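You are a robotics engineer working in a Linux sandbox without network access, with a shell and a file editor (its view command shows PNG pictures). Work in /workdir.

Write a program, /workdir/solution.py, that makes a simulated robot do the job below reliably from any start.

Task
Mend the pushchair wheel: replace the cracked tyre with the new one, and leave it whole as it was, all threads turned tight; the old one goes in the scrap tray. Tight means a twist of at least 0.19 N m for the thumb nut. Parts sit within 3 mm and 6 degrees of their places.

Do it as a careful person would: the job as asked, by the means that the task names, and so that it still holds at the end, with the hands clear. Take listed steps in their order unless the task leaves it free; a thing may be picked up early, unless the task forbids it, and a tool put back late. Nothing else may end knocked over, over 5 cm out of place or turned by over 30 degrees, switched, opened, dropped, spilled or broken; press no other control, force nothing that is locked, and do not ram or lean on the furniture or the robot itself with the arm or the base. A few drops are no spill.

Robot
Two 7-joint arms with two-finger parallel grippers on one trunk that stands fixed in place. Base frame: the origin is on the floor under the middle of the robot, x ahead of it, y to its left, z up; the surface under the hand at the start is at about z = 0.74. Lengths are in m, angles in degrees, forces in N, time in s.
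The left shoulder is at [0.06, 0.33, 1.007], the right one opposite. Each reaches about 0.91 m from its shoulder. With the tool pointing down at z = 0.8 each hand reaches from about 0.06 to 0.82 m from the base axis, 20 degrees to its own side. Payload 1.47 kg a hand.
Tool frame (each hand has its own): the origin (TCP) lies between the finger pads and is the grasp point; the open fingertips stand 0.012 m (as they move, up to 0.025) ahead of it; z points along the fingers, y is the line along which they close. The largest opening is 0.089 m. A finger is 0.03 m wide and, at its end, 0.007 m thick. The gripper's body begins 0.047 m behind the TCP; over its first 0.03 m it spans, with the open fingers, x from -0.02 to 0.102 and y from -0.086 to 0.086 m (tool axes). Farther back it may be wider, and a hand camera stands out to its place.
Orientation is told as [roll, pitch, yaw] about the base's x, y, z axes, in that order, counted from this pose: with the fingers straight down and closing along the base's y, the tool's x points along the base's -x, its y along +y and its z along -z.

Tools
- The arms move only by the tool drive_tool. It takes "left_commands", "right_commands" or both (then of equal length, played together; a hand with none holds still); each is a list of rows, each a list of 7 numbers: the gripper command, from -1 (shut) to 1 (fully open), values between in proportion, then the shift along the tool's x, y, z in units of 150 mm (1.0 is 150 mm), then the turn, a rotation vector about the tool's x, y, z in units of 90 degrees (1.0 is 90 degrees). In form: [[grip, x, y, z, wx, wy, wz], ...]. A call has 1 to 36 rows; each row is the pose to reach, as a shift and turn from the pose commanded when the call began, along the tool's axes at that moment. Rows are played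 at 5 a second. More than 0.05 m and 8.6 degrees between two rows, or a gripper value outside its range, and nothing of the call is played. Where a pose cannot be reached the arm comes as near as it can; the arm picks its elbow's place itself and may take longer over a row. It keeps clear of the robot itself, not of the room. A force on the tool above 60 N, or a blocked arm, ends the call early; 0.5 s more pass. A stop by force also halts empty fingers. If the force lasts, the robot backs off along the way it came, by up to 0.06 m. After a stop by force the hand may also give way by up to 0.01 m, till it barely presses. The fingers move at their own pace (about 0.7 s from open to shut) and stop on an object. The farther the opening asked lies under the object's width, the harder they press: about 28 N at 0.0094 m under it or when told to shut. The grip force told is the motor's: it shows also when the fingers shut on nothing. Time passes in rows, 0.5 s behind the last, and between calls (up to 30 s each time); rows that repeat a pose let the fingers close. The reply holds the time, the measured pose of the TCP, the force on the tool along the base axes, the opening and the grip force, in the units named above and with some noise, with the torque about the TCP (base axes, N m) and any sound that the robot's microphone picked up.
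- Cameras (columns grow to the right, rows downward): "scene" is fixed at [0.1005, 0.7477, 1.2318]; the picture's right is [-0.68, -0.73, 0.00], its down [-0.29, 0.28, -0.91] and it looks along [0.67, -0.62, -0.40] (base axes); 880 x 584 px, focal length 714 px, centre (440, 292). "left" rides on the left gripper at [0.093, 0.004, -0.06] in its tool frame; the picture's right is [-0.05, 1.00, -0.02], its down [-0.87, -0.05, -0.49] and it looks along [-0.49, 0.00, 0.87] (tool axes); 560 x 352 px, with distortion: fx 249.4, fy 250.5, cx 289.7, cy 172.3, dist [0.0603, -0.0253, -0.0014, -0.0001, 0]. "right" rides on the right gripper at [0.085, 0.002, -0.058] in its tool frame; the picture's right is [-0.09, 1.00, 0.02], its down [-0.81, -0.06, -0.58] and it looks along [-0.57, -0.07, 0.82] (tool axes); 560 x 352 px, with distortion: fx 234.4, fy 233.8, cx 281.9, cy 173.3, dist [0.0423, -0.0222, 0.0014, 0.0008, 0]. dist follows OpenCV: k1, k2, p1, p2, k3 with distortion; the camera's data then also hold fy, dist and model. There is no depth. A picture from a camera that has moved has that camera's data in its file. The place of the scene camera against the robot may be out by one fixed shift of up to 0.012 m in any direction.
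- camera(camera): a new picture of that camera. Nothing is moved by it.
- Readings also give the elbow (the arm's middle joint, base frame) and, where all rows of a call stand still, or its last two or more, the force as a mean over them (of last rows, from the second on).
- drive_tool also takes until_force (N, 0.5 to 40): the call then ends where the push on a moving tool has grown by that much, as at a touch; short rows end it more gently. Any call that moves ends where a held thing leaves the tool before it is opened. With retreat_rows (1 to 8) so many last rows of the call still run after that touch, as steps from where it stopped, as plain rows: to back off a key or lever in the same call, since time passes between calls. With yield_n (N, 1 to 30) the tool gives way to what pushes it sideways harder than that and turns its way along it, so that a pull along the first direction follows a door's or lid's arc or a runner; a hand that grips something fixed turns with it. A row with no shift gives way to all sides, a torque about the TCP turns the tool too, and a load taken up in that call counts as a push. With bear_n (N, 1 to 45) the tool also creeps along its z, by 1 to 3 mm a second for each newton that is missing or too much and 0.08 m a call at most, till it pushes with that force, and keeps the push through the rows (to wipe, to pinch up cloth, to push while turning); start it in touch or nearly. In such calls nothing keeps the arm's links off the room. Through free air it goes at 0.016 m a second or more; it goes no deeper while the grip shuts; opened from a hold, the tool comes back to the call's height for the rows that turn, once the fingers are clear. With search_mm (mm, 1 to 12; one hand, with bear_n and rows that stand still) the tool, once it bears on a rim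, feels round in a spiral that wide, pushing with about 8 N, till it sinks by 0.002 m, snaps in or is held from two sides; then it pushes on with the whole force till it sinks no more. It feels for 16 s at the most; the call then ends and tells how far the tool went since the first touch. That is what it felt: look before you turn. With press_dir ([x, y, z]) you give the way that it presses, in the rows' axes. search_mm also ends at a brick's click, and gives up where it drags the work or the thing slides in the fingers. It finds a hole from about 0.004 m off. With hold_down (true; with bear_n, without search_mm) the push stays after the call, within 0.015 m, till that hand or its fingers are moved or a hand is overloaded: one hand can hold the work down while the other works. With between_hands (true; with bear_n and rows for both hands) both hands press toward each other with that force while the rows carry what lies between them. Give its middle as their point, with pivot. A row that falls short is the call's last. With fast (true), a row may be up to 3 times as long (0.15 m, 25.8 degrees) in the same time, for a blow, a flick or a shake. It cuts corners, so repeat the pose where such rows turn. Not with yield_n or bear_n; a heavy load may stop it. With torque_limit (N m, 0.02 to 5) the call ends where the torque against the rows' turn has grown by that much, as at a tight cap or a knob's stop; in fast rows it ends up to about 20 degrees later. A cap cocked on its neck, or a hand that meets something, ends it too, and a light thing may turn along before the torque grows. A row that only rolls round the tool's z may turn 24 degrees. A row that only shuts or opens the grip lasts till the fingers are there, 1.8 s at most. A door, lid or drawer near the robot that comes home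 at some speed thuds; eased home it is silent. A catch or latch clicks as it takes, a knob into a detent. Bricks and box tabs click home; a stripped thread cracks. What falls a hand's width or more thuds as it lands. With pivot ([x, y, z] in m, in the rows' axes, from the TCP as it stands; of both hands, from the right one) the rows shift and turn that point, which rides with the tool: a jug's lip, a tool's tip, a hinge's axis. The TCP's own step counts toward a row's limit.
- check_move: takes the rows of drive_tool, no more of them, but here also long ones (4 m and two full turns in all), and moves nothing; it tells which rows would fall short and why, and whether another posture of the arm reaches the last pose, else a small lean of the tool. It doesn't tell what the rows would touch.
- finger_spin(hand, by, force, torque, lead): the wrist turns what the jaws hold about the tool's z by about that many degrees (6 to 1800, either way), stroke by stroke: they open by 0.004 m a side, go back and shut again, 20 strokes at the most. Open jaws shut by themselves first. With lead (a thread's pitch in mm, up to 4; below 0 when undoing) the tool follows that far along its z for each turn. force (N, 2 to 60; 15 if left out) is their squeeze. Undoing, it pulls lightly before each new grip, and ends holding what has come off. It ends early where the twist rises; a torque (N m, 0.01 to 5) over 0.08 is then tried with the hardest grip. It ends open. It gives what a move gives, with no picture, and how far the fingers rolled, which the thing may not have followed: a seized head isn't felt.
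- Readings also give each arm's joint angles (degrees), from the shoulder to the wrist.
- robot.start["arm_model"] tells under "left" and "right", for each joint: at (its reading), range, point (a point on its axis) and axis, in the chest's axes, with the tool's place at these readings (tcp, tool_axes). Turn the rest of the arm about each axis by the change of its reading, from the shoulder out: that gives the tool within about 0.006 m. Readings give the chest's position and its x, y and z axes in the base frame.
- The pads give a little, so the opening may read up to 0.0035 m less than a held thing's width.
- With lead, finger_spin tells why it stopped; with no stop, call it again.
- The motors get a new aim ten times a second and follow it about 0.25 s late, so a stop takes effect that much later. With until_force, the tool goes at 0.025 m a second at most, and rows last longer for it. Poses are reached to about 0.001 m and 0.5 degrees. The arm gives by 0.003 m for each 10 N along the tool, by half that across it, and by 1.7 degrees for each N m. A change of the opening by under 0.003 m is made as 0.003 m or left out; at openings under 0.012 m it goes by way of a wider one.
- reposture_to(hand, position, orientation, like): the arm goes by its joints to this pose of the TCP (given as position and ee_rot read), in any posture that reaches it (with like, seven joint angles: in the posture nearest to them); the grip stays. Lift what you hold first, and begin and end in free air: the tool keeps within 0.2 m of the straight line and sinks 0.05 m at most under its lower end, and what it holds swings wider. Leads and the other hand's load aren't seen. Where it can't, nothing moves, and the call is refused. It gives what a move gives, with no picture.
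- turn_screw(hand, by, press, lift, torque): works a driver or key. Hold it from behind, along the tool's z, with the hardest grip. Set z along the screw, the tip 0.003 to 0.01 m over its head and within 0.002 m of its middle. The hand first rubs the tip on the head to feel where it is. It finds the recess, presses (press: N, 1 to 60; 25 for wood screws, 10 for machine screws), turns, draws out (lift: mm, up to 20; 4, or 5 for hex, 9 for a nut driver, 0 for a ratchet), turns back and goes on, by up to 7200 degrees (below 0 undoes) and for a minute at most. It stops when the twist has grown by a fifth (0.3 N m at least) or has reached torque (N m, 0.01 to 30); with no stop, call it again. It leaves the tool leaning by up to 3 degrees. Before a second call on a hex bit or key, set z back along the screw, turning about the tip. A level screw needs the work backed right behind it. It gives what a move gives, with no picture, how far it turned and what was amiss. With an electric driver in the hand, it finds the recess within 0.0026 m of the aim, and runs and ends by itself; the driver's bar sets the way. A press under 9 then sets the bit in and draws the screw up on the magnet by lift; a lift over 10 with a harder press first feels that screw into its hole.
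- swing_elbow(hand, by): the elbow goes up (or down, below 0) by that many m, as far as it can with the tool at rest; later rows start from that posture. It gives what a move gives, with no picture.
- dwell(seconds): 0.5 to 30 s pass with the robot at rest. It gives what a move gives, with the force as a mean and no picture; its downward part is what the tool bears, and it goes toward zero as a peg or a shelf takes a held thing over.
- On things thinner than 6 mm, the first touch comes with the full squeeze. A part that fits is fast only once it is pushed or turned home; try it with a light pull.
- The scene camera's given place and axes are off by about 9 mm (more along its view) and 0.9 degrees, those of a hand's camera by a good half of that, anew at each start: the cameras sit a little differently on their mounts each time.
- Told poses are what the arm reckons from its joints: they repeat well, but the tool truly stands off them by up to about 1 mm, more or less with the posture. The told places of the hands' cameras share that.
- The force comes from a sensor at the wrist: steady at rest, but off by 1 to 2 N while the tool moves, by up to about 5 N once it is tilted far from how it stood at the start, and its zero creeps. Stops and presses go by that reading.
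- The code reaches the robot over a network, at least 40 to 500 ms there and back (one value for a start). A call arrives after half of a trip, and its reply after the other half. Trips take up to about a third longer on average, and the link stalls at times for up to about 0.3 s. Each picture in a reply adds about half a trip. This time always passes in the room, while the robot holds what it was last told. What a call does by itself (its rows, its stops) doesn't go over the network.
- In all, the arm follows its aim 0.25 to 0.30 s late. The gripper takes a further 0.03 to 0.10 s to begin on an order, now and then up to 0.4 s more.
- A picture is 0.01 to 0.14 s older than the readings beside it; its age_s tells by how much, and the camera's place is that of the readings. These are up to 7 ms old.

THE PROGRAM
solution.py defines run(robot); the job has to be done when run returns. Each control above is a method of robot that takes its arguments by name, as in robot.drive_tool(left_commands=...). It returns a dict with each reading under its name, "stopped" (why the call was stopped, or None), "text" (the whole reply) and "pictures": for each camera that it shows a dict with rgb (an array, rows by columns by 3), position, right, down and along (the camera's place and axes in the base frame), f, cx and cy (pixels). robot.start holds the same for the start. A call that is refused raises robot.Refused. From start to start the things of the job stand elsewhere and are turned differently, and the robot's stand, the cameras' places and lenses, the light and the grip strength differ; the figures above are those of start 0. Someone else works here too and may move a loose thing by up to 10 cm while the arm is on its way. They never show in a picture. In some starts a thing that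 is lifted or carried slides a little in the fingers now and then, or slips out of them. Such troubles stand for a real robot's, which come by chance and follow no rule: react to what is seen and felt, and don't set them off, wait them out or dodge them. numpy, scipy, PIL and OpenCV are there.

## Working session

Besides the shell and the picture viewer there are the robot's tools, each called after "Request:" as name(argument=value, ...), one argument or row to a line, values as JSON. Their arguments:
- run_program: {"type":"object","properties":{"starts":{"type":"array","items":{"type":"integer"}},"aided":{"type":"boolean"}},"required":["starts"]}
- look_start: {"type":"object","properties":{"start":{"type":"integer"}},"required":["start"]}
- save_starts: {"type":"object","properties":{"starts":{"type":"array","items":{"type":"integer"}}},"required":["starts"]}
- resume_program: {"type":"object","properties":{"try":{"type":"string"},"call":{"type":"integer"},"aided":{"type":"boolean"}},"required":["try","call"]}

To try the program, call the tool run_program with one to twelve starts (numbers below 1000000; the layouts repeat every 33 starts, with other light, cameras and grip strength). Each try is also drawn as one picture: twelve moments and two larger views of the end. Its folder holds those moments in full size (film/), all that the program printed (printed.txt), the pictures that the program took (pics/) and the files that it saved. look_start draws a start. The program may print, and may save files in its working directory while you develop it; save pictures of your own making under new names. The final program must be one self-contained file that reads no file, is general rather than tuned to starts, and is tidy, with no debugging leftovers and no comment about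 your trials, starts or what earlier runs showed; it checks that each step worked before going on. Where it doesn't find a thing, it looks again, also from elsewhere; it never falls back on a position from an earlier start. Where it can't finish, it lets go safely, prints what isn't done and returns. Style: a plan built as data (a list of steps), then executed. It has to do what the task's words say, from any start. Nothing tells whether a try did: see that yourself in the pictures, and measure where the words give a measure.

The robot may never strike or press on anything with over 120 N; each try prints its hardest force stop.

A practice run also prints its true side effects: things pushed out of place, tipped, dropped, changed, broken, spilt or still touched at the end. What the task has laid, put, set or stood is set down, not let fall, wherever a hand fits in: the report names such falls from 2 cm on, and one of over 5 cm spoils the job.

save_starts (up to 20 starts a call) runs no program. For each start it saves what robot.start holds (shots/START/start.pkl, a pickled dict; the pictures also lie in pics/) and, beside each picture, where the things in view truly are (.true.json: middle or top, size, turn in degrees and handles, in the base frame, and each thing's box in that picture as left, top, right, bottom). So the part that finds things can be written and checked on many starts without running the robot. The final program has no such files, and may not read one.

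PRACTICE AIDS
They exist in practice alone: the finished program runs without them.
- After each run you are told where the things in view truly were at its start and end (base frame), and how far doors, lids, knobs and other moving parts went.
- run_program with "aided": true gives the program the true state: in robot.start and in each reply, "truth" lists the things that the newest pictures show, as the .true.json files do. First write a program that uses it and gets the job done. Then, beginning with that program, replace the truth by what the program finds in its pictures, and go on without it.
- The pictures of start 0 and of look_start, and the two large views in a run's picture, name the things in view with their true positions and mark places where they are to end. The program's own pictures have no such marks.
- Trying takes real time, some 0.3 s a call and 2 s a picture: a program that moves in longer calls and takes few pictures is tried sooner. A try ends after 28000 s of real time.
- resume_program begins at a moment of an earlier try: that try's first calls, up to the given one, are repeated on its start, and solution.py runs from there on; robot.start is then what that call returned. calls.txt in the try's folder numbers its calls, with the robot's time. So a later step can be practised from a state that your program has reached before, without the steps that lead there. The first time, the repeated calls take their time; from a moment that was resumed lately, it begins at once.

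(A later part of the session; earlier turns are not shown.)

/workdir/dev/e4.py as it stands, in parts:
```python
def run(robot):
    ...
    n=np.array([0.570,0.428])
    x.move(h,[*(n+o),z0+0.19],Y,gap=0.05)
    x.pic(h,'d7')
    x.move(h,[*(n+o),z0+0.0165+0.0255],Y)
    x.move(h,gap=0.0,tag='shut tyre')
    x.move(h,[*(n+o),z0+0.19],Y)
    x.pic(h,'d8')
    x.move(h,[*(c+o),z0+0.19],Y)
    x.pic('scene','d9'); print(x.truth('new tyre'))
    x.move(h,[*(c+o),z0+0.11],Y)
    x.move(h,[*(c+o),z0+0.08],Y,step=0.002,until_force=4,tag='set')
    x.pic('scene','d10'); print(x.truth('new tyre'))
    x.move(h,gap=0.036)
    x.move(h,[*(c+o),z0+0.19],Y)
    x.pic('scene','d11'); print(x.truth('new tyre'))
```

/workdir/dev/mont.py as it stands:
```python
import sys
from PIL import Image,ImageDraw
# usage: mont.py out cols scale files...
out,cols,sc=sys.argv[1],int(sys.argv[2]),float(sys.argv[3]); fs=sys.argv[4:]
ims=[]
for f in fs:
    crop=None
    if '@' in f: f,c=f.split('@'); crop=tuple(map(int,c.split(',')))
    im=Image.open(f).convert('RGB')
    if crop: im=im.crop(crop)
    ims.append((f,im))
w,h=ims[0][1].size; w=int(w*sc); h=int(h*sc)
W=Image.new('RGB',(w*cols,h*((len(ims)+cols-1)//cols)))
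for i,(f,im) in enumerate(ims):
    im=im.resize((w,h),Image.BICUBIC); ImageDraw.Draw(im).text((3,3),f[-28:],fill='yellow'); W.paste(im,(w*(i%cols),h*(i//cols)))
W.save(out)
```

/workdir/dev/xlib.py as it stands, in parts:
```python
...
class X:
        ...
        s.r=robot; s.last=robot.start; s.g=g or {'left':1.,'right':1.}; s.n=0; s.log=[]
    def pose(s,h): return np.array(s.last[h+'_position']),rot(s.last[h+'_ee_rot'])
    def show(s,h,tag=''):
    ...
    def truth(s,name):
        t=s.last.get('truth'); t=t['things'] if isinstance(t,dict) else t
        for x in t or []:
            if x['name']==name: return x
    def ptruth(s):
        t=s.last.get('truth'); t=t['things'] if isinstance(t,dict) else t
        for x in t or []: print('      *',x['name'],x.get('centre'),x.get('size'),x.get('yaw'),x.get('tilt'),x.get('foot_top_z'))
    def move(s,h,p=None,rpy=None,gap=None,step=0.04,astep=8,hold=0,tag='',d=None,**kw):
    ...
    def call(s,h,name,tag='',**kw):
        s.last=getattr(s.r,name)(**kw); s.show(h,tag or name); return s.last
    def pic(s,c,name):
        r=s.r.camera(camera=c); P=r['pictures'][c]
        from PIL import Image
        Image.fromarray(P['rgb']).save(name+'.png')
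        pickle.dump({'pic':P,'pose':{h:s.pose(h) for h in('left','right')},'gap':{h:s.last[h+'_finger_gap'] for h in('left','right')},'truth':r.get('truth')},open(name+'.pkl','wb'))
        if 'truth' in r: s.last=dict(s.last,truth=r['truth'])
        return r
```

View /tmp/m.png

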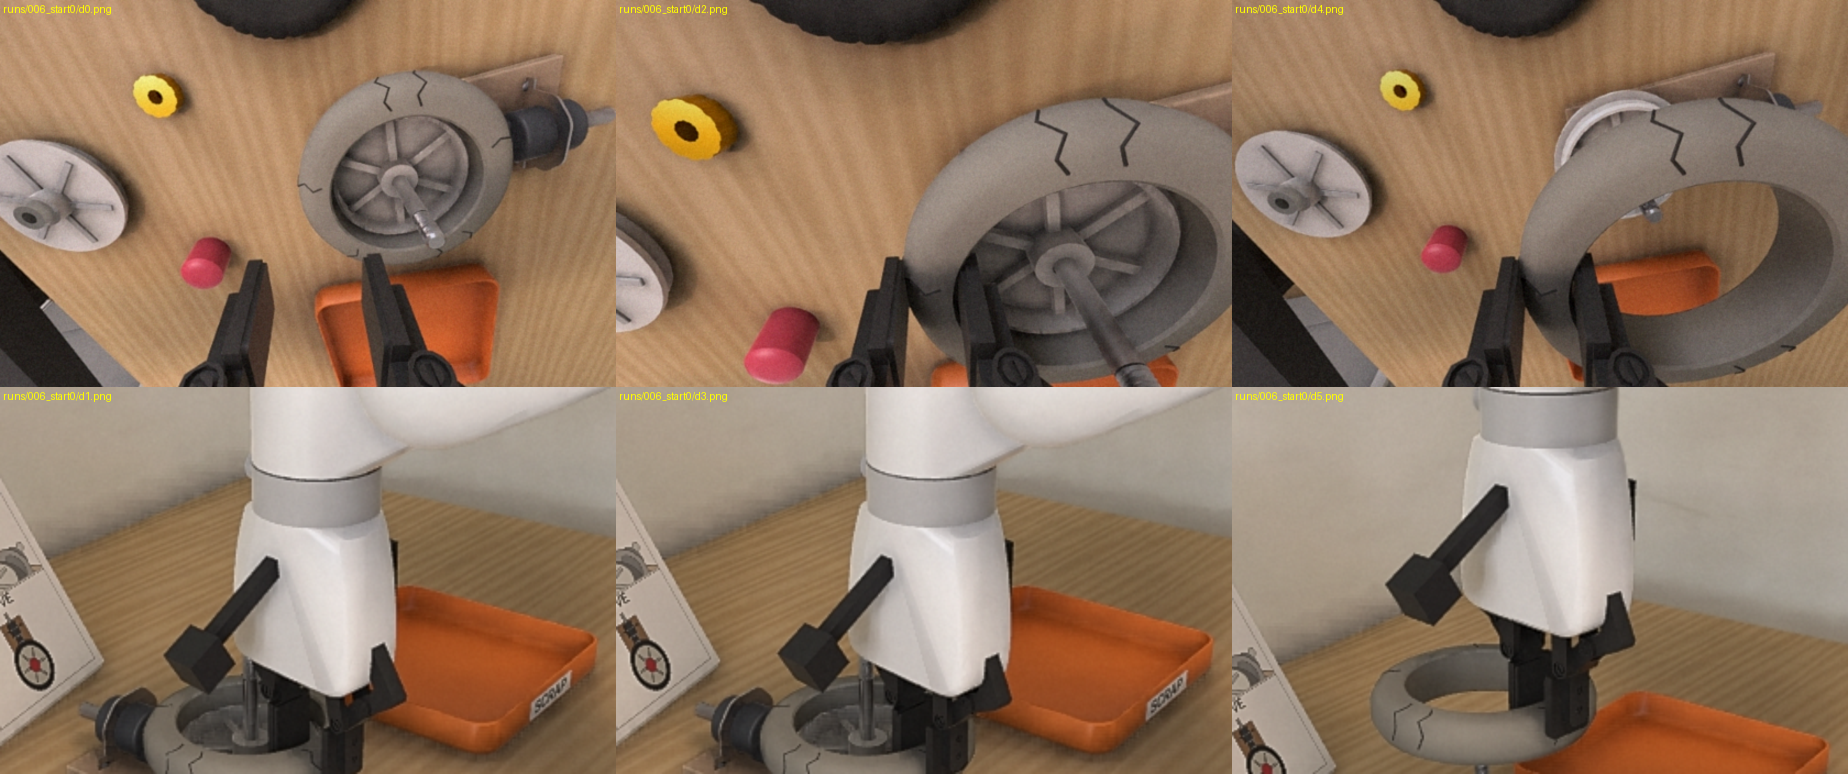

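```bash
cd /workdir; r=runs/006_start0/film; python3 -c "
from PIL import Image
print(Image.open('$r/00_283s.png').size)"; python3 dev/mont.py /tmp/m.png 3 0.6 $r/00_283s.png $r/01_301s.png $r/02_301s.png $r/03_317s.png $r/04_335s.png $r/05_355s.png; grep spin runs/004_start0/calls.txt runs/005_start0/calls.txt runs/006_start0/calls.txt | cut -c1-60 | tr '\n' ' '
```

```text
(640, 400)
runs/004_start0/calls.txt:43 96.2 s finger_spin runs/004_start0/calls.txt:45 130.3 s finger_spin runs/004_start0/calls.txt:47 164.9 s finger_spin runs/004_start0/calls.txt:49 199.2 s finger_spin runs/004_start0/calls.txt:51 233.0 s finger_spin runs/004_start0/calls.txt:53 267.2 s finger_spin runs/004_start0/calls.txt:55 285.2 s finger_spin runs/005_start0/calls.txt:43 107.8 s finger_spin runs/005_start0/calls.txt:45 141.7 s finger_spin runs/005_start0/calls.txt:47 176.2 s finger_spin runs/005_start0/calls.txt:49 214.5 s finger_spin runs/005_start0/calls.txt:51 248.4 s finger_spin runs/005_start0/calls.txt:53 283.0 s finger_spin runs/005_start0/calls.txt:55 301.0 s finger_spin runs/006_start0/calls.txt:43 107.8 s finger_spin runs/006_start0/calls.txt:45 141.7 s finger_spin runs/006_start0/calls.txt:47 176.2 s finger_spin runs/006_start0/calls.txt:49 214.5 s finger_spin runs/006_start0/calls.txt:51 248.4 s finger_spin runs/006_start0/calls.txt:53 283.0 s finger_spin runs/006_start0/calls.txt:55 301.0 s finger_spin 
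```

View /tmp/m.png

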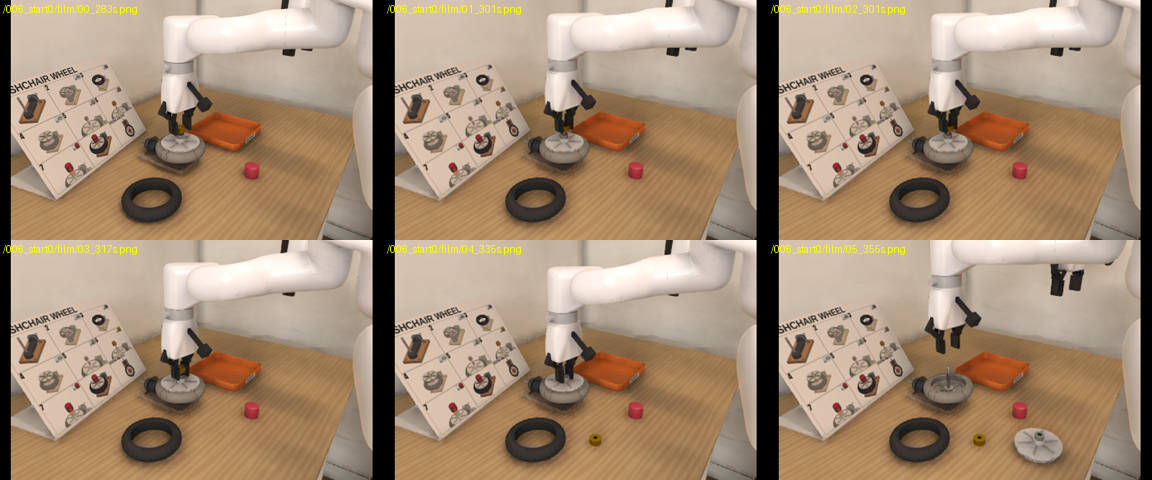

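```bash
cd /workdir; cat > /tmp/g.py <<'E'
import pickle,json,numpy as np,cv2
def load(s): return pickle.load(open(f'shots/{s}/start.pkl','rb'))
def proj(P,X):
    M=np.array([P['right'],P['down'],P['along']]); c=(X-P['position'])@M.T
    x=c[...,0]/c[...,2]; y=c[...,1]/c[...,2]
    if 'dist' in P:
        k1,k2,p1,p2,_=P['dist']; r2=x*x+y*y; q=1+k1*r2+k2*r2*r2
        x,y=x*q+2*p1*x*y+p2*(r2+2*x*x),y*q+p1*(r2+2*y*y)+2*p2*x*y
        bad=(r2>2.6)
    else: bad=False
    u=P['f']*x+P['cx']; v=P.get('fy',P['f'])*y+P['cy']
    u=np.where((c[...,2]<=0)|bad,-9,u); return u,v
tiles=[]
for s in (0,10,28,23,21,30,7,25):
    d=load(s); T={t['name']:t for t in json.load(open(f'shots/{s}/pics/000_scene.true.json'))['things']}
    z0=T['new tyre']['foot_top_z'][0]
    res=0.004; xs=np.arange(1.3,-0.1,-res); ys=np.arange(1.0,-0.9,-res)
    X=np.stack([*np.meshgrid(xs,ys,indexing='ij'),np.full((len(xs),len(ys)),z0)],-1)
    im=np.zeros(X.shape,np.uint8)
    for c in ('scene','left','right'):
        P=d['pictures'][c]; u,v=proj(P,X); w=cv2.remap(P['rgb'],u.astype('f4'),v.astype('f4'),1)
        m=(w.sum(-1)>0)&((im.sum(-1)==0)|((c!='scene')&(X[...,0]<0.45))); im[m]=w[m]
    for g in np.arange(-0.8,1.3,0.2):
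        cv2.line(im,(0,int((1.3-g)/res)),(999,int((1.3-g)/res)),(0,255,255) if abs(g)<.01 else (90,90,255),1)
        cv2.line(im,(int((1.0-g)/res),0),(int((1.0-g)/res),999),(0,255,255) if abs(g)<.01 else (90,90,255),1)
    cv2.putText(im,str(s),(5,20),0,0.7,(255,255,0),2); tiles.append(im)
cv2.imwrite('/tmp/m.png',np.vstack([np.hstack(tiles[:4]),np.hstack(tiles[4:])])[...,::-1])
E
python3 /tmp/g.py
```

```text
(no output)
```

View /tmp/m.png

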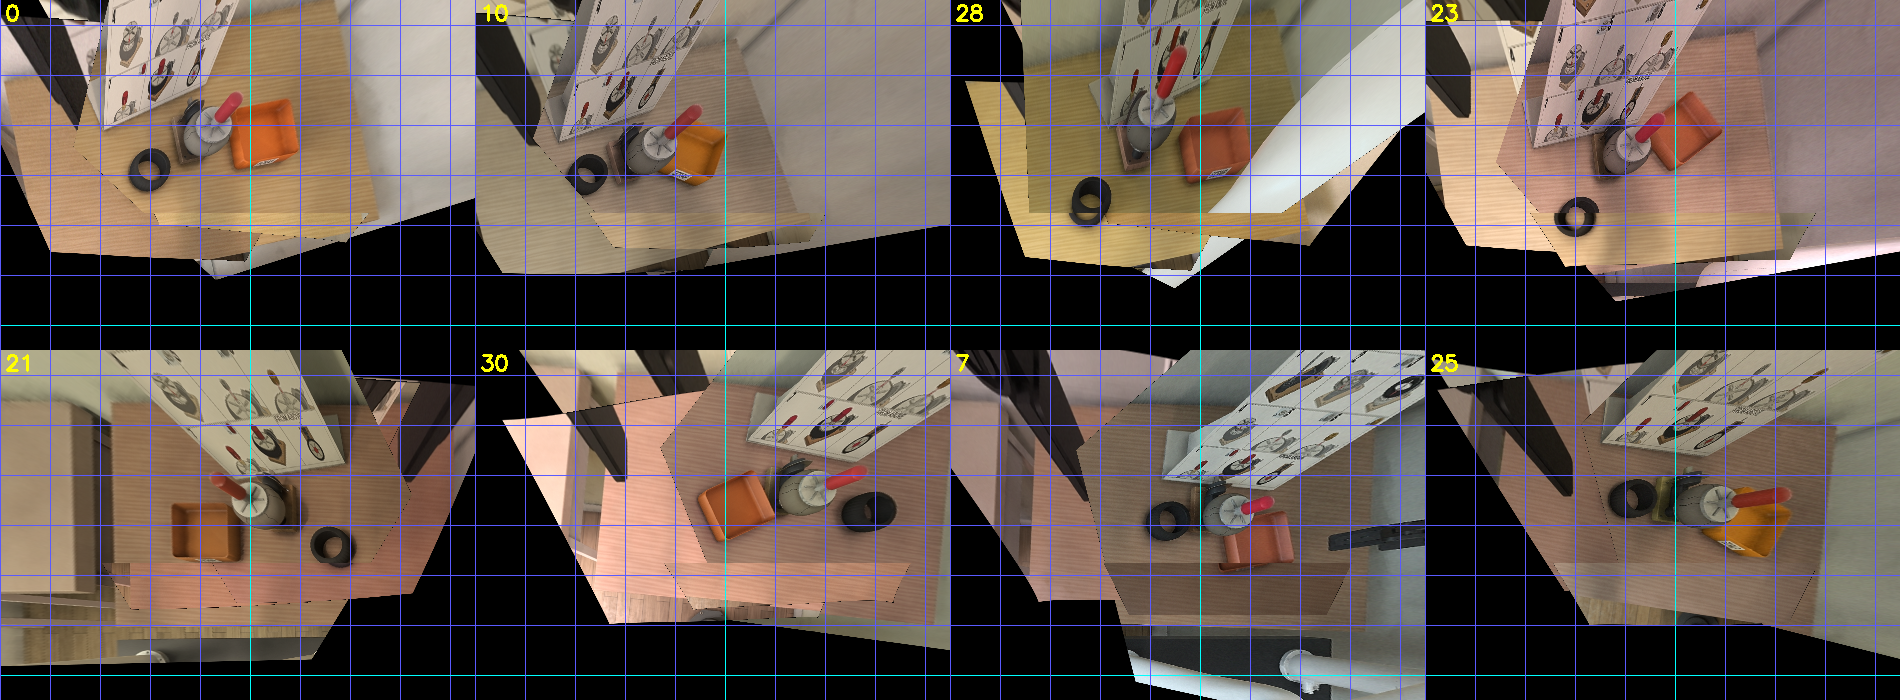

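```bash
cd /workdir/dev; 
cat > e5.py <<'E'
def run(robot):
    x=X(robot,{'left':0.,'right':1.}); h='left'
    c=np.array([0.648,0.2644]); z0=0.740
    x.move('right',[0.28,-0.25,1.05],[0,0,0]); print(x.last['right_elbow'],x.last['right_joint angles'])
    Y=[0,0,-90]; o=np.array([-0.061,0])
    x.move(h,[*(c+o),z0+0.17],Y,gap=0.04)
    x.move(h,[*(c+o),z0+0.091],Y)
    x.move(h,gap=0.0,tag='shut tyre')
    x.move(h,[*(c+o),z0+0.19],Y,step=0.01,tag='lift')
    x.pic('scene','d5'); print(x.truth('cracked tyre'))
    t=np.array([0.689,0.015])
    x.move(h,[*(t+o),z0+0.19],Y)
    x.move(h,[*(t+o),z0+0.06],Y)
    x.move(h,[*(t+o),z0+0.03],Y,step=0.002,until_force=2,tag='set')
    x.move(h,gap=0.036)
    x.move(h,[*(t+o),z0+0.19],Y)
    x.pic(h,'d6')
    n=np.array([0.570,0.428])
    x.move(h,[*(n+o),z0+0.19],Y,gap=0.05)
    x.pic(h,'d7')
    x.move(h,[*(n+o),z0+0.047],Y)
    x.move(h,gap=0.0,tag='shut tyre')
    x.move(h,[*(n+o),z0+0.19],Y)
    x.pic(h,'d8')
    x.move(h,[*(c+o),z0+0.19],Y)
    x.pic('scene','d9'); print(x.truth('new tyre'))
    for d in ([.002,0],[-.002,0],[0,.002],[0,.0035],[0.0035,0],[0,0]):
        x.move(h,[*(c+o+d),z0+0.115],Y); x.move(h,[*(c+o+d),z0+0.111],Y)
        x.move(h,[*(c+o+d),z0+0.08],Y,step=0.002,until_force=4,tag='TRY %s'%d)
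        x.move(h,d=[0,0,0.02],step=0.01) if any(d) else 0
    x.pic('scene','d10'); print(x.truth('new tyre'))
    x.move(h,gap=0.036)
    x.move(h,[*(c+o),z0+0.19],Y)
    x.pic('scene','d11'); print(x.truth('new tyre'))
    Y=[0,0,0]
    def pick(xy,z,gap):
        x.move(h,[*xy,z0+0.19],Y,gap=gap); x.move(h,[*xy,z+0.01],Y); x.move(h,[*xy,z],Y); x.move(h,gap=0,tag='shut'); x.move(h,[*xy,z0+0.19],Y)
    pick([0.360,0.241],z0+0.0595,0.04)
    x.move(h,[0.47,0.24,z0+0.19],Y); x.move(h,[0.47,0.24,z0+0.04],Y); x.move(h,[0.47,0.24,z0+0.02],Y,step=0.002,until_force=2,tag='set'); x.move(h,gap=0.04);x.move(h,d=[0,0,0.1])
    pick([0.361,0.241],z0+0.0485,0.04)
    x.move(h,[*c,z0+0.19],Y)
    x.pic('scene','d12'); print(x.truth('outer rim'))
    for d in ([.001,0],[-.001,0],[.002,0],[-.002,0],[0,.002],[0,-.002],[0,.003],[0.003,0],[0,0]):
        x.move(h,[*(c+d),z0+0.185],Y); x.move(h,[*(c+d),z0+0.18],Y)
        x.move(h,[*(c+d),z0+0.15],Y,step=0.002,until_force=4,tag='TRY %s'%d)
        x.move(h,[*x.pose(h)[0][:2],z0+0.185],Y,step=0.01) if any(d) else 0
    x.move(h,[*c,z0+0.10],Y,step=0.004,until_force=4,tag='TRY seat')
    x.pic('scene','d13'); print(x.truth('outer rim'))
    x.move(h,gap=0.04);x.move(h,d=[0,0,0.08])
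    x.pic('scene','d14'); print(x.truth('outer rim'))
E
cat xlib.py e5.py > ../solution.py
```

```text
(no output)
```

Request:
resume_program(
  try="005_start0",
  call=98,
  aided=true,
)

```text
start 0: the program ran to its end; ended at 507 s after 104 calls; force stops 0; side effects: none; picture: runs/007_start0/film.png
truly, at the start (base frame, m): new tyre middle [0.57, 0.428, 0.755], turned 1.0 degrees; outer rim middle [0.648, 0.264, 0.816], turned -79.0 degrees; hub cap middle [0.648, 0.264, 0.853], turned -79.0 degrees; cracked tyre middle [0.648, 0.264, 0.799], turned -79.0 degrees; scrap top [0.689, 0.015, 0.744], turned -80.0 degrees; scrap tray middle [0.689, 0.015, 0.754], turned -80.0 degrees
truly, at the end (base frame, m): inner rim middle [0.648, 0.264, 0.789], turned -81.0 degrees; new tyre middle [0.647, 0.264, 0.799], turned 1.0 degrees; outer rim middle [0.647, 0.264, 0.816], turned -68.0 degrees; axle spacer middle [0.47, 0.24, 0.745], turned -68.0 degrees; thumb nut middle [0.472, 0.323, 0.747], turned 115.0 degrees; hub cap middle [0.47, 0.16, 0.759], turned -79.0 degrees; cracked tyre middle [0.687, 0.015, 0.759], turned -78.0 degrees; scrap tray middle [0.689, 0.015, 0.754], turned -80.0 degrees; wheel leaflet middle [0.908, 0.437, 0.873], turned -67.0 degrees
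8 stop 
TRY [0, -0.002] t 483.7 p [0.6489, 0.2626, 0.9119] r [0.5, 0.2, -0.1] F [-0.1, 0.8, 0.5] T [-0.02, 0.08, 0.0] gap 0.0259 27.8 stop stopped in row 7 (left hand): the force on the tool changed by as much
 t 484.8 p [0.6488, 0.2623, 0.9249] r [-0.2, 0.1, -0.1] F [0.5, 0.2, -0.3] T [-0.03, 0.08, -0.01] gap 0.0259 27.7 stop 
 t 485.9 p [0.6477, 0.2662, 0.9246] r [0.0, -0.2, -0.1] F [0.3, -0.1, -0.3] T [0.01, 0.05, -0.01] gap 0.0259 28.2 stop 
 t 486.8 p [0.6478, 0.2696, 0.92] r [-0.3, 0.1, 0.5] F [0.4, -0.1, 0.1] T [0.05, 0.05, 0.01] gap 0.0259 27.8 stop 
TRY [0, 0.003] t 488.9 p [0.6487, 0.2684, 0.9132] r [-0.2, 0.0, 0.3] F [0.2, 0.1, 0.6] T [-0.03, 0.04, 0.01] gap 0.0259 28.0 stop stopped in row 7 (left hand): the force on the tool changed by as much
 t 490.0 p [0.648, 0.2686, 0.9249] r [-0.1, 0.1, -0.2] F [0.4, 0.2, -0.4] T [-0.03, 0.06, 0.01] gap 0.0259 27.8 stop 
 t 490.9 p [0.6513, 0.2646, 0.9247] r [0.3, -0.3, -0.2] F [0.2, 0.0, -0.3] T [0.02, 0.04, 0.01] gap 0.0259 28.0 stop 
 t 491.8 p [0.6509, 0.2635, 0.9203] r [-0.1, 0.1, 0.3] F [0.5, -0.3, 0.1] T [0.05, 0.07, 0.01] gap 0.0259 28.0 stop 
TRY [0.003, 0] t 493.8 p [0.6509, 0.2638, 0.9132] r [-0.1, 0.1, 0.3] F [0.6, 0.1, 0.6] T [0.0, 0.09, 0.01] gap 0.0259 27.8 stop stopped in row 7 (left hand): the force on the tool changed by as much
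 t 494.9 p [0.6508, 0.264, 0.9246] r [-0.1, 0.1, -0.3] F [0.2, 0.0, -0.2] T [0.0, 0.03, 0.01] gap 0.0259 27.9 stop 
 t 495.9 p [0.6483, 0.2649, 0.9252] r [0.2, -0.2, 0.3] F [0.4, 0.3, -0.3] T [-0.04, 0.06, 0.01] gap 0.0259 27.7 stop 
 t 496.8 p [0.6482, 0.2641, 0.9199] r [-0.1, 0.1, -0.2] F [0.2, 0.1, -0.3] T [-0.01, 0.03, 0.01] gap 0.0259 27.8 stop 
TRY [0, 0] t 500.5 p [0.6479, 0.2646, 0.8897] r [-0.1, 0.1, -0.3] F [0.7, 0.0, -0.1] T [0.01, 0.05, 0.01] gap 0.0259 27.6 stop 
TRY seat t 503.8 p [0.6478, 0.2643, 0.8487] r [0.2, -0.2, 0.2] F [0.1, -0.1, 1.2] T [-0.01, 0.04, 0.0] gap 0.0259 28.3 stop stopped in row 13 (left hand): the force on the tool changed by as muc
{'name': 'outer rim', 'centre': [0.647, 0.264, 0.816], 'size': [0.11, 0.11, 0.032], 'yaw': -68.0, 'tilt': 0, 'foot_top_z': [0.8, 0.832]}
 t 505.4 p [0.6478, 0.2643, 0.8487] r [0.2, -0.2, 0.2] F [0.1, -0.1, 0.5] T [0.02, 0.03, 0.01] gap 0.0403 0.0 stop 
 t 506.5 p [0.6477, 0.2644, 0.9282] r [0.3, -0.2, 0.2] F [0.1, -0.1, 0.4] T [0.02, 0.03, 0.01] gap 0.0403 0.1 stop 
{'name': 'outer rim', 'centre': [0.647, 0.264, 0.816], 'size': [0.11, 0.11, 0.032], 'yaw': -68.0, 'tilt': 0, 'foot_top_z': [0.8, 0.832]}
```

```bash
cd /workdir; r=$(ls -d runs/* | tail -1); grep -v "^ t" $r/printed.txt | cut -c1-165; tail -2 $r/calls.txt
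```

```text
[-0.1131, -0.4041, 1.237] [22.7, -49.4, -1.8, 142.4, -1.3, 86.9, -158.4]
shut tyre t 363.2 p [0.5873, 0.2646, 0.8308] r [-0.1, 0.2, -90.1] F [1.7, -0.1, 0.4] T [-0.04, 0.07, -0.01] gap 0.0221 28.4 stop 
lift t 365.9 p [0.5859, 0.2652, 0.9307] r [-0.1, 0.0, -90.1] F [0.2, -0.1, -2.0] T [0.02, 0.17, -0.01] gap 0.0221 27.5 stop 
{'name': 'cracked tyre', 'centre': [0.645, 0.265, 0.899], 'size': [0.144, 0.144, 0.03], 'yaw': -79.0, 'tilt': 0, 'foot_top_z': [0.884, 0.915]}
set t 372.3 p [0.6279, 0.0156, 0.7913] r [0.0, 0.2, -89.8] F [0.6, -0.2, -1.4] T [0.06, 0.22, 0.0] gap 0.0221 27.9 stop stopped in row 7 (left hand): the force on th
shut tyre t 381.3 p [0.5096, 0.4289, 0.7872] r [-0.1, 0.1, -89.8] F [1.5, -0.4, 0.8] T [0.04, 0.14, 0.01] gap 0.0233 27.7 stop 
{'name': 'new tyre', 'centre': [0.647, 0.263, 0.9], 'size': [0.144, 0.144, 0.03], 'yaw': 1.0, 'tilt': 1, 'foot_top_z': [0.883, 0.916]}
TRY [0.002, 0] t 390.0 p [0.5887, 0.2645, 0.8397] r [-0.1, 0.1, -89.8] F [0.3, 0.1, -2.1] T [-0.01, 0.19, 0.0] gap 0.0233 27.7 stop stopped in row 9 (left hand): the
TRY [-0.002, 0] t 396.4 p [0.5852, 0.2648, 0.8314] r [0.2, 0.2, -90.3] F [2.0, 0.4, -1.3] T [0.03, 0.11, 0.0] gap 0.0204 28.1 stop stopped in row 13 (left hand): the
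TRY [0, 0.002] t 401.9 p [0.5867, 0.2662, 0.8392] r [0.1, 0.1, -89.8] F [0.3, -0.1, -2.2] T [0.01, 0.18, 0.0] gap 0.0199 27.9 stop stopped in row 8 (left hand): the 
TRY [0, 0.0035] t 407.3 p [0.5865, 0.2669, 0.84] r [-0.1, 0.1, -89.8] F [-0.2, 0.0, -1.1] T [-0.09, 0.24, -0.03] gap 0.0199 27.9 stop stopped in row 8 (left hand): t
TRY [0.0035, 0] t 412.4 p [0.5893, 0.2642, 0.8427] r [0.1, 0.2, -90.2] F [0.1, 0.2, -1.4] T [0.01, 0.23, 0.01] gap 0.0199 28.0 stop stopped in row 6 (left hand): the
TRY [0, 0] t 418.8 p [0.5867, 0.2649, 0.8298] r [0.1, -0.2, -90.1] F [0.8, 0.3, -1.2] T [-0.01, 0.17, 0.03] gap 0.0199 27.4 stop stopped in row 14 (left hand): the f
{'name': 'new tyre', 'centre': [0.645, 0.264, 0.805], 'size': [0.144, 0.144, 0.03], 'yaw': 1.0, 'tilt': 9, 'foot_top_z': [0.779, 0.831]}
{'name': 'new tyre', 'centre': [0.647, 0.264, 0.799], 'size': [0.144, 0.144, 0.03], 'yaw': 1.0, 'tilt': 0, 'foot_top_z': [0.784, 0.814]}
shut t 429.2 p [0.3595, 0.2408, 0.8001] r [0.0, 0.1, -0.3] F [0.4, -0.2, 0.7] T [0.01, 0.06, 0.01] gap 0.0204 27.9 stop 
set t 436.2 p [0.4694, 0.2406, 0.7679] r [0.2, -0.1, 0.3] F [0.5, 0.2, 0.7] T [-0.01, 0.1, 0.0] gap 0.0204 28.0 stop stopped in row 9 (left hand): the force on the t
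shut t 443.6 p [0.3612, 0.241, 0.7889] r [0.2, 0.1, 0.1] F [0.5, 0.4, 0.4] T [-0.03, 0.1, 0.01] gap 0.0264 28.0 stop 
{'name': 'outer rim', 'centre': [0.648, 0.263, 0.897], 'size': [0.11, 0.11, 0.032], 'yaw': -70.0, 'tilt': 0, 'foot_top_z': [0.88, 0.913]}
TRY [0.001, 0] t 453.7 p [0.6492, 0.2647, 0.8902] r [-0.2, 0.2, 0.0] F [0.3, -0.1, -0.4] T [0.02, 0.07, 0.0] gap 0.0259 28.1 stop 
TRY [-0.001, 0] t 459.4 p [0.6475, 0.2644, 0.9079] r [0.0, -0.3, 0.1] F [2.8, 1.4, -0.9] T [0.01, -0.1, 0.0] gap 0.0259 27.9 stop stopped in row 9 (left hand): the f
TRY [0.002, 0] t 466.0 p [0.6489, 0.2645, 0.8902] r [-0.2, 0.2, 0.2] F [0.1, -0.1, 0.4] T [0.04, 0.08, 0.02] gap 0.0259 27.8 stop 
TRY [-0.002, 0] t 471.5 p [0.6472, 0.2644, 0.9113] r [0.2, -0.6, -0.4] F [1.1, 0.0, 0.6] T [-0.04, 0.03, 0.01] gap 0.0259 28.4 stop stopped in row 7 (left hand): the
TRY [0, 0.002] t 478.3 p [0.6479, 0.2652, 0.8902] r [-0.3, -0.1, -0.1] F [0.5, -2.6, 1.4] T [-0.13, 0.1, 0.01] gap 0.0259 27.5 stop 
TRY [0, -0.002] t 483.7 p [0.6489, 0.2626, 0.9119] r [0.5, 0.2, -0.1] F [-0.1, 0.8, 0.5] T [-0.02, 0.08, 0.0] gap 0.0259 27.8 stop stopped in row 7 (left hand): the 
TRY [0, 0.003] t 488.9 p [0.6487, 0.2684, 0.9132] r [-0.2, 0.0, 0.3] F [0.2, 0.1, 0.6] T [-0.03, 0.04, 0.01] gap 0.0259 28.0 stop stopped in row 7 (left hand): the f
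TRY [0.003, 0] t 493.8 p [0.6509, 0.2638, 0.9132] r [-0.1, 0.1, 0.3] F [0.6, 0.1, 0.6] T [0.0, 0.09, 0.01] gap 0.0259 27.8 stop stopped in row 7 (left hand): the for
TRY [0, 0] t 500.5 p [0.6479, 0.2646, 0.8897] r [-0.1, 0.1, -0.3] F [0.7, 0.0, -0.1] T [0.01, 0.05, 0.01] gap 0.0259 27.6 stop 
TRY seat t 503.8 p [0.6478, 0.2643, 0.8487] r [0.2, -0.2, 0.2] F [0.1, -0.1, 1.2] T [-0.01, 0.04, 0.0] gap 0.0259 28.3 stop stopped in row 13 (left hand): the force 
{'name': 'outer rim', 'centre': [0.647, 0.264, 0.816], 'size': [0.11, 0.11, 0.032], 'yaw': -68.0, 'tilt': 0, 'foot_top_z': [0.8, 0.832]}
{'name': 'outer rim', 'centre': [0.647, 0.264, 0.816], 'size': [0.11, 0.11, 0.032], 'yaw': -68.0, 'tilt': 0, 'foot_top_z': [0.8, 0.832]}
201 506.5 s drive_tool
202 506.7 s camera
```

```bash
cd /workdir/dev; 
cat > e6.py <<'E'
def run(robot):
    x=X(robot,{'left':0.,'right':1.}); h='left'
    c=np.array([0.648,0.2644]); z0=0.740
    Y=[0,0,0]
    x.pic('scene','e0'); x.ptruth()
    def pick(name,z,gap):
        x.pic('scene','e0'); xy=x.truth(name)['centre'][:2]
        x.move(h,[*xy,z0+0.19],Y,gap=gap,tag='far')
        x.call(h,'dwell',seconds=0.5);x.call(h,'dwell',seconds=1)
        x.move(h,[*xy,z+0.01],Y,hold=2); x.move(h,[*xy,z],Y,hold=2); x.move(h,gap=0,tag='shut'); x.move(h,[*xy,z0+0.19],Y,hold=2)
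        x.move(h,[*c,z0+0.19],Y,hold=2,tag='far hold')
        x.call(h,'dwell',seconds=0.5)
    pick('axle spacer',z0+0.0275,0.04)
    x.move(h,[*c,z0+0.162],Y,hold=2);x.move(h,[*c,z0+0.158],Y,hold=2)
    x.move(h,[*c,z0+0.11],Y,step=0.002,until_force=3,tag='seat spacer')
    x.move(h,gap=0.04);x.move(h,d=[0,0,0.08])
    pick('thumb nut',z0+0.028,0.045)
    x.move(h,[*c,z0+0.162],Y,hold=2);x.move(h,[*c,z0+0.158],Y,hold=2)
    x.move(h,[*c,z0+0.12],Y,step=0.002,until_force=3,tag='seat nut')
    x.pic('scene','e1'); print(x.truth('thumb nut'))
    r=x.call(h,'finger_spin',hand=h,by=360,force=20,lead=1.5,torque=0.3)
    x.pic('scene','e1'); print(x.truth('thumb nut'))
    for k in range(4):
        r=x.call(h,'finger_spin',hand=h,by=1080,force=20,lead=1.5,torque=0.3)
        x.pic('scene','e1'); print(x.truth('thumb nut'))
        if r['stopped']: break
    x.move(h,gap=0,tag='shut')
    for k in range(8):
        x.move(h,rpy=[0,0,x.last['left_ee_rot'][2]-3],hold=2,tag='twist')
        if abs(x.last['left_wrist_torque'][2])>0.45: break
    x.pic('scene','e1'); print(x.truth('thumb nut'))
    x.move(h,gap=0.045);x.move(h,d=[0,0,0.08])
    pick('hub cap',z0+0.034,0.06)
    x.move(h,[*c,z0+0.168],Y,hold=2)
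    x.move(h,[*c,z0+0.11],Y,step=0.002,until_force=3,tag='seat cap')
    for k in range(8):
        x.move(h,d=[0,0,-0.002],hold=2,tag='press')
        if x.last['left_contact_force'][2]>30: break
    x.move(h,gap=0.06);x.move(h,d=[0,0,0.08])
    x.pic('scene','e1'); print(x.truth('hub cap'))
E
cat xlib.py e6.py > ../solution.py
```

```text
(no output)
```

Request:
resume_program(
  try="007_start0",
  call=201,
  aided=true,
)

```text
start 0: the program ran to its end; ended at 752 s after 64 calls; force stops 0; side effects: none; picture: runs/008_start0/film.png
truly, at the start (base frame, m): new tyre middle [0.57, 0.428, 0.755], turned 1.0 degrees; outer rim middle [0.648, 0.264, 0.816], turned -79.0 degrees; hub cap middle [0.648, 0.264, 0.853], turned -79.0 degrees; cracked tyre middle [0.648, 0.264, 0.799], turned -79.0 degrees; scrap top [0.689, 0.015, 0.744], turned -80.0 degrees; scrap tray middle [0.689, 0.015, 0.754], turned -80.0 degrees
truly, at the end (base frame, m): inner rim middle [0.648, 0.264, 0.789], turned -88.0 degrees; new tyre middle [0.648, 0.265, 0.799], turned -6.0 degrees; outer rim middle [0.529, 0.202, 0.756], turned -97.0 degrees; axle spacer middle [0.469, 0.239, 0.745], turned -67.0 degrees; thumb nut middle [0.648, 0.264, 0.849], turned 111.0 degrees; hub cap middle [0.648, 0.264, 0.853], turned -76.0 degrees; cracked tyre middle [0.687, 0.015, 0.759], turned -78.0 degrees; scrap top [0.689, 0.015, 0.744], turned -80.0 degrees; scrap tray middle [0.689, 0.015, 0.754], turned -80.0 degrees; wheel leaflet middle [0.908, 0.437, 0.873], turned -67.0 degrees
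 [0.4701, 0.1612, 0.9296] r [-0.1, -0.4, -0.2] F [0.6, 0.5, -0.1] T [-0.07, 0.09, 0.0] gap 0.0595 0.1 stop 
 t 724.6 p [0.4692, 0.1601, 0.7844] r [0.2, 0.3, 0.2] F [0.7, 0.5, 0.0] T [-0.07, 0.11, 0.01] gap 0.0595 0.0 stop 
 t 725.9 p [0.4709, 0.1606, 0.7777] r [0.2, -0.6, -0.1] F [0.6, 1.4, 7.3] T [0.22, -0.03, 0.03] gap 0.0607 2.5 stop 
shut t 727.5 p [0.4725, 0.1601, 0.7824] r [0.1, -0.8, 0.0] F [-0.7, 0.1, 15.5] T [0.3, 0.0, 0.02] gap 0.0396 27.5 stop 
 t 729.4 p [0.469, 0.1608, 0.9217] r [-0.2, 0.6, 0.0] F [0.5, 0.4, 0.2] T [-0.07, 0.07, 0.01] gap 0.0396 28.3 stop 
far hold t 731.7 p [0.649, 0.2643, 0.9292] r [-0.1, 0.2, 0.0] F [0.4, 0.3, 0.1] T [-0.04, 0.07, 0.0] gap 0.0396 28.5 stop 
dwell t 732.9 p [0.6488, 0.2642, 0.9292] r [-0.1, 0.3, 0.0] F [0.4, 0.2, -0.1] T [-0.03, 0.07, 0.0] gap 0.0396 27.7 stop 
 t 734.2 p [0.6479, 0.2643, 0.9077] r [0.3, -0.1, 0.0] F [0.5, 0.1, 0.1] T [-0.02, 0.08, 0.0] gap 0.0396 28.4 stop 
seat cap t 738.3 p [0.6484, 0.2651, 0.8781] r [-0.4, -0.2, 0.0] F [0.8, 0.9, 0.6] T [0.01, 0.04, 0.01] gap 0.0396 27.5 stop stopped in row 17 (left hand): the force on the tool changed by as muc
press t 739.6 p [0.6481, 0.265, 0.878] r [-0.3, -0.4, 0.0] F [1.6, 1.5, 3.3] T [0.05, 0.02, 0.01] gap 0.0396 28.3 stop 
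press t 740.9 p [0.6482, 0.2649, 0.8779] r [-0.2, -0.5, 0.0] F [1.1, 1.2, 5.9] T [0.07, 0.05, 0.01] gap 0.0396 28.4 stop 
press t 742.2 p [0.6484, 0.2649, 0.8778] r [-0.2, -0.5, 0.0] F [0.4, 0.9, 8.9] T [0.07, 0.08, 0.01] gap 0.0396 27.8 stop 
press t 743.5 p [0.6487, 0.265, 0.8776] r [-0.1, -0.6, 0.0] F [-1.0, 0.9, 12.0] T [0.08, 0.07, 0.0] gap 0.0396 28.0 stop 
press t 744.8 p [0.6488, 0.265, 0.8777] r [-0.2, -0.6, 0.0] F [-1.8, 0.6, 13.6] T [0.07, 0.15, 0.0] gap 0.0396 27.9 stop 
press t 746.1 p [0.6489, 0.2651, 0.8775] r [-0.2, -0.6, 0.0] F [-3.1, 0.4, 16.5] T [0.03, 0.18, 0.0] gap 0.0396 28.2 stop 
press t 747.4 p [0.6488, 0.2649, 0.8774] r [-0.2, -0.7, 0.0] F [-2.5, 0.6, 19.1] T [0.04, 0.2, 0.0] gap 0.0396 28.1 stop 
press t 748.7 p [0.6485, 0.2647, 0.8763] r [-0.3, -0.7, 0.0] F [-5.4, -0.5, 21.6] T [0.0, 0.22, 0.0] gap 0.0396 27.8 stop 
      ['heard: snap']
 t 750.9 p [0.6483, 0.2644, 0.8762] r [0.1, -0.8, 0.0] F [0.7, 0.3, 0.5] T [-0.03, 0.11, 0.02] gap 0.0605 0.1 stop 
 t 752.0 p [0.649, 0.2633, 0.9416] r [-0.2, 0.0, -0.1] F [0.8, 0.3, -0.1] T [-0.05, 0.13, 0.01] gap 0.0605 0.1 stop 
{'name': 'hub cap', 'centre': [0.648, 0.264, 0.853], 'size': [0.04, 0.04, 0.036], 'yaw': -76.0, 'tilt': 0, 'foot_top_z': [0.835, 0.871]}
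```

```bash
cd /workdir; r=$(ls -d runs/* | tail -1); grep -v "^ t" $r/printed.txt | cut -c1-165 | head -48; tail -2 $r/calls.txt
```

```text
      * inner rim [0.648, 0.264, 0.789] [0.11, 0.11, 0.018] -88.0 0 [0.78, 0.798]
      * new tyre [0.648, 0.265, 0.799] [0.144, 0.144, 0.03] -6.0 0 [0.784, 0.814]
      * outer rim [0.525, 0.215, 0.756] [0.11, 0.11, 0.032] -79.0 0 [0.74, 0.772]
      * axle spacer [0.47, 0.24, 0.745] [0.022, 0.022, 0.01] -68.0 0 [0.74, 0.75]
      * thumb nut [0.472, 0.323, 0.747] [0.03, 0.03, 0.014] 115.0 0 [0.74, 0.754]
      * hub cap [0.47, 0.16, 0.759] [0.04, 0.04, 0.036] -79.0 0 [0.74, 0.777]
      * cracked tyre [0.687, 0.015, 0.759] [0.144, 0.144, 0.03] -78.0 0 [0.744, 0.774]
      * scrap None [0.194, 0.194] -80.0 None None
      * scrap tray [0.689, 0.015, 0.754] [0.2, 0.2, 0.028] -80.0 0 [0.74, 0.768]
      * wheel leaflet [0.908, 0.437, 0.873] [0.42, 0.193, 0.265] -67.0 0 [0.74, 1.006]
far t 511.3 p [0.4695, 0.2406, 0.9295] r [0.2, 0.0, 0.0] F [0.6, 0.0, 0.3] T [0.01, 0.1, 0.01] gap 0.0401 0.0 stop 
dwell t 512.5 p [0.4699, 0.2405, 0.9295] r [0.2, 0.1, 0.0] F [0.4, -0.1, 0.2] T [0.02, 0.07, 0.01] gap 0.0401 0.0 stop 
dwell t 514.2 p [0.4699, 0.2405, 0.9294] r [0.2, 0.1, 0.0] F [0.6, -0.1, 0.5] T [0.02, 0.09, 0.01] gap 0.0401 0.2 stop 
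shut t 523.6 p [0.4692, 0.2416, 0.7657] r [0.3, 0.1, 0.3] F [-2.0, 0.5, 7.0] T [0.09, 0.0, 0.05] gap 0.0264 20.6 stop 
far hold t 527.9 p [0.6482, 0.2639, 0.9302] r [0.1, -0.2, -0.3] F [0.3, -0.1, 0.5] T [0.01, 0.05, 0.0] gap 0.0264 20.6 stop 
dwell t 529.0 p [0.6481, 0.264, 0.9301] r [0.1, -0.2, -0.2] F [0.5, -0.1, 0.3] T [0.01, 0.07, 0.01] gap 0.0264 20.6 stop 
seat spacer t 535.5 p [0.6478, 0.2639, 0.8719] r [0.0, -0.1, 0.0] F [0.7, -0.1, 1.2] T [0.01, 0.07, 0.01] gap 0.0264 20.4 stop stopped in row 16 (left hand): the for
far t 540.0 p [0.4711, 0.323, 0.9304] r [-0.1, -0.2, 0.0] F [0.5, 0.6, 0.6] T [-0.09, 0.07, 0.01] gap 0.0451 0.0 stop 
dwell t 541.2 p [0.4716, 0.3229, 0.9305] r [0.0, -0.1, 0.0] F [0.4, 0.0, 0.4] T [0.0, 0.06, 0.01] gap 0.0451 0.0 stop 
dwell t 542.9 p [0.4716, 0.3229, 0.9305] r [0.0, -0.1, 0.0] F [0.6, 0.1, 0.2] T [-0.01, 0.09, 0.01] gap 0.0451 0.0 stop 
shut t 547.4 p [0.4724, 0.3229, 0.7683] r [-0.1, 0.2, 0.0] F [0.1, -0.2, 0.7] T [0.03, 0.05, 0.01] gap 0.0281 28.1 stop 
far hold t 551.6 p [0.6477, 0.2644, 0.9294] r [-0.1, 0.0, 0.1] F [0.1, 0.1, -0.4] T [-0.02, 0.01, 0.0] gap 0.0281 28.1 stop 
dwell t 552.8 p [0.6475, 0.2644, 0.9294] r [-0.1, 0.0, 0.1] F [0.3, -0.1, -0.5] T [0.01, 0.05, 0.01] gap 0.0281 27.9 stop 
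seat nut t 558.3 p [0.6481, 0.2644, 0.8793] r [-0.1, 0.1, 0.0] F [0.3, 0.0, 0.7] T [-0.01, 0.08, 0.01] gap 0.0281 28.4 stop stopped in row 11 (left hand): the force 
{'name': 'thumb nut', 'centre': [0.648, 0.264, 0.858], 'size': [0.03, 0.03, 0.014], 'yaw': 114.0, 'tilt': 0, 'foot_top_z': [0.851, 0.865]}
finger_spin t 578.0 p [0.6484, 0.2642, 0.8777] r [-0.2, 0.4, 179.6] F [0.2, -0.1, 0.7] T [0.01, 0.04, 0.0] gap 0.0425 0.0 stop 
      ['fingers rolled: 360.0', 'strokes: 3']
{'name': 'thumb nut', 'centre': [0.648, 0.264, 0.857], 'size': [0.03, 0.03, 0.014], 'yaw': 113.0, 'tilt': 0, 'foot_top_z': [0.85, 0.864]}
finger_spin t 642.3 p [0.6476, 0.2642, 0.8731] r [0.4, -0.2, 29.7] F [0.3, 0.1, 0.4] T [-0.01, 0.04, 0.01] gap 0.0425 0.0 stop 
      ['fingers rolled: 1050.0', 'strokes: 7']
{'name': 'thumb nut', 'centre': [0.648, 0.264, 0.852], 'size': [0.03, 0.03, 0.014], 'yaw': 142.0, 'tilt': 0, 'foot_top_z': [0.845, 0.859]}
finger_spin t 709.1 p [0.6478, 0.2641, 0.869] r [-0.4, 0.3, -137.3] F [0.6, 0.3, 0.5] T [-0.05, 0.11, 0.01] gap 0.0425 0.1 stop the twist at the wrist rose to the to
      ['fingers rolled: 754.0', 'strokes: 7']
{'name': 'thumb nut', 'centre': [0.648, 0.264, 0.849], 'size': [0.03, 0.03, 0.014], 'yaw': 111.0, 'tilt': 0, 'foot_top_z': [0.842, 0.856]}
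shut t 711.0 p [0.6478, 0.2641, 0.869] r [-0.3, 0.3, -137.2] F [0.1, 0.5, 0.3] T [-0.08, 0.02, 0.03] gap 0.0281 28.6 stop 
twist t 712.3 p [0.6481, 0.2644, 0.8689] r [-0.3, -0.2, -138.9] F [1.3, -0.2, 0.2] T [0.02, 0.01, 0.57] gap 0.0281 28.0 stop 
{'name': 'thumb nut', 'centre': [0.648, 0.264, 0.849], 'size': [0.03, 0.03, 0.014], 'yaw': 111.0, 'tilt': 0, 'foot_top_z': [0.842, 0.856]}
far t 719.8 p [0.47, 0.161, 0.9299] r [-0.1, -0.4, 0.0] F [0.5, 0.5, 0.0] T [-0.05, 0.08, 0.0] gap 0.0595 0.1 stop 
dwell t 721.0 p [0.4701, 0.1611, 0.9297] r [-0.1, -0.4, -0.2] F [0.4, 0.3, 0.1] T [-0.03, 0.07, 0.0] gap 0.0595 0.1 stop 
dwell t 722.7 p [0.4701, 0.1612, 0.9296] r [-0.1, -0.4, -0.2] F [0.6, 0.5, -0.1] T [-0.07, 0.09, 0.0] gap 0.0595 0.1 stop 
shut t 727.5 p [0.4725, 0.1601, 0.7824] r [0.1, -0.8, 0.0] F [-0.7, 0.1, 15.5] T [0.3, 0.0, 0.02] gap 0.0396 27.5 stop 
far hold t 731.7 p [0.649, 0.2643, 0.9292] r [-0.1, 0.2, 0.0] F [0.4, 0.3, 0.1] T [-0.04, 0.07, 0.0] gap 0.0396 28.5 stop 
dwell t 732.9 p [0.6488, 0.2642, 0.9292] r [-0.1, 0.3, 0.0] F [0.4, 0.2, -0.1] T [-0.03, 0.07, 0.0] gap 0.0396 27.7 stop 
seat cap t 738.3 p [0.6484, 0.2651, 0.8781] r [-0.4, -0.2, 0.0] F [0.8, 0.9, 0.6] T [0.01, 0.04, 0.01] gap 0.0396 27.5 stop stopped in row 17 (left hand): the force 
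press t 739.6 p [0.6481, 0.265, 0.878] r [-0.3, -0.4, 0.0] F [1.6, 1.5, 3.3] T [0.05, 0.02, 0.01] gap 0.0396 28.3 stop 
press t 740.9 p [0.6482, 0.2649, 0.8779] r [-0.2, -0.5, 0.0] F [1.1, 1.2, 5.9] T [0.07, 0.05, 0.01] gap 0.0396 28.4 stop 
press t 742.2 p [0.6484, 0.2649, 0.8778] r [-0.2, -0.5, 0.0] F [0.4, 0.9, 8.9] T [0.07, 0.08, 0.01] gap 0.0396 27.8 stop 
press t 743.5 p [0.6487, 0.265, 0.8776] r [-0.1, -0.6, 0.0] F [-1.0, 0.9, 12.0] T [0.08, 0.07, 0.0] gap 0.0396 28.0 stop 
264 752.0 s drive_tool
265 752.1 s camera
```

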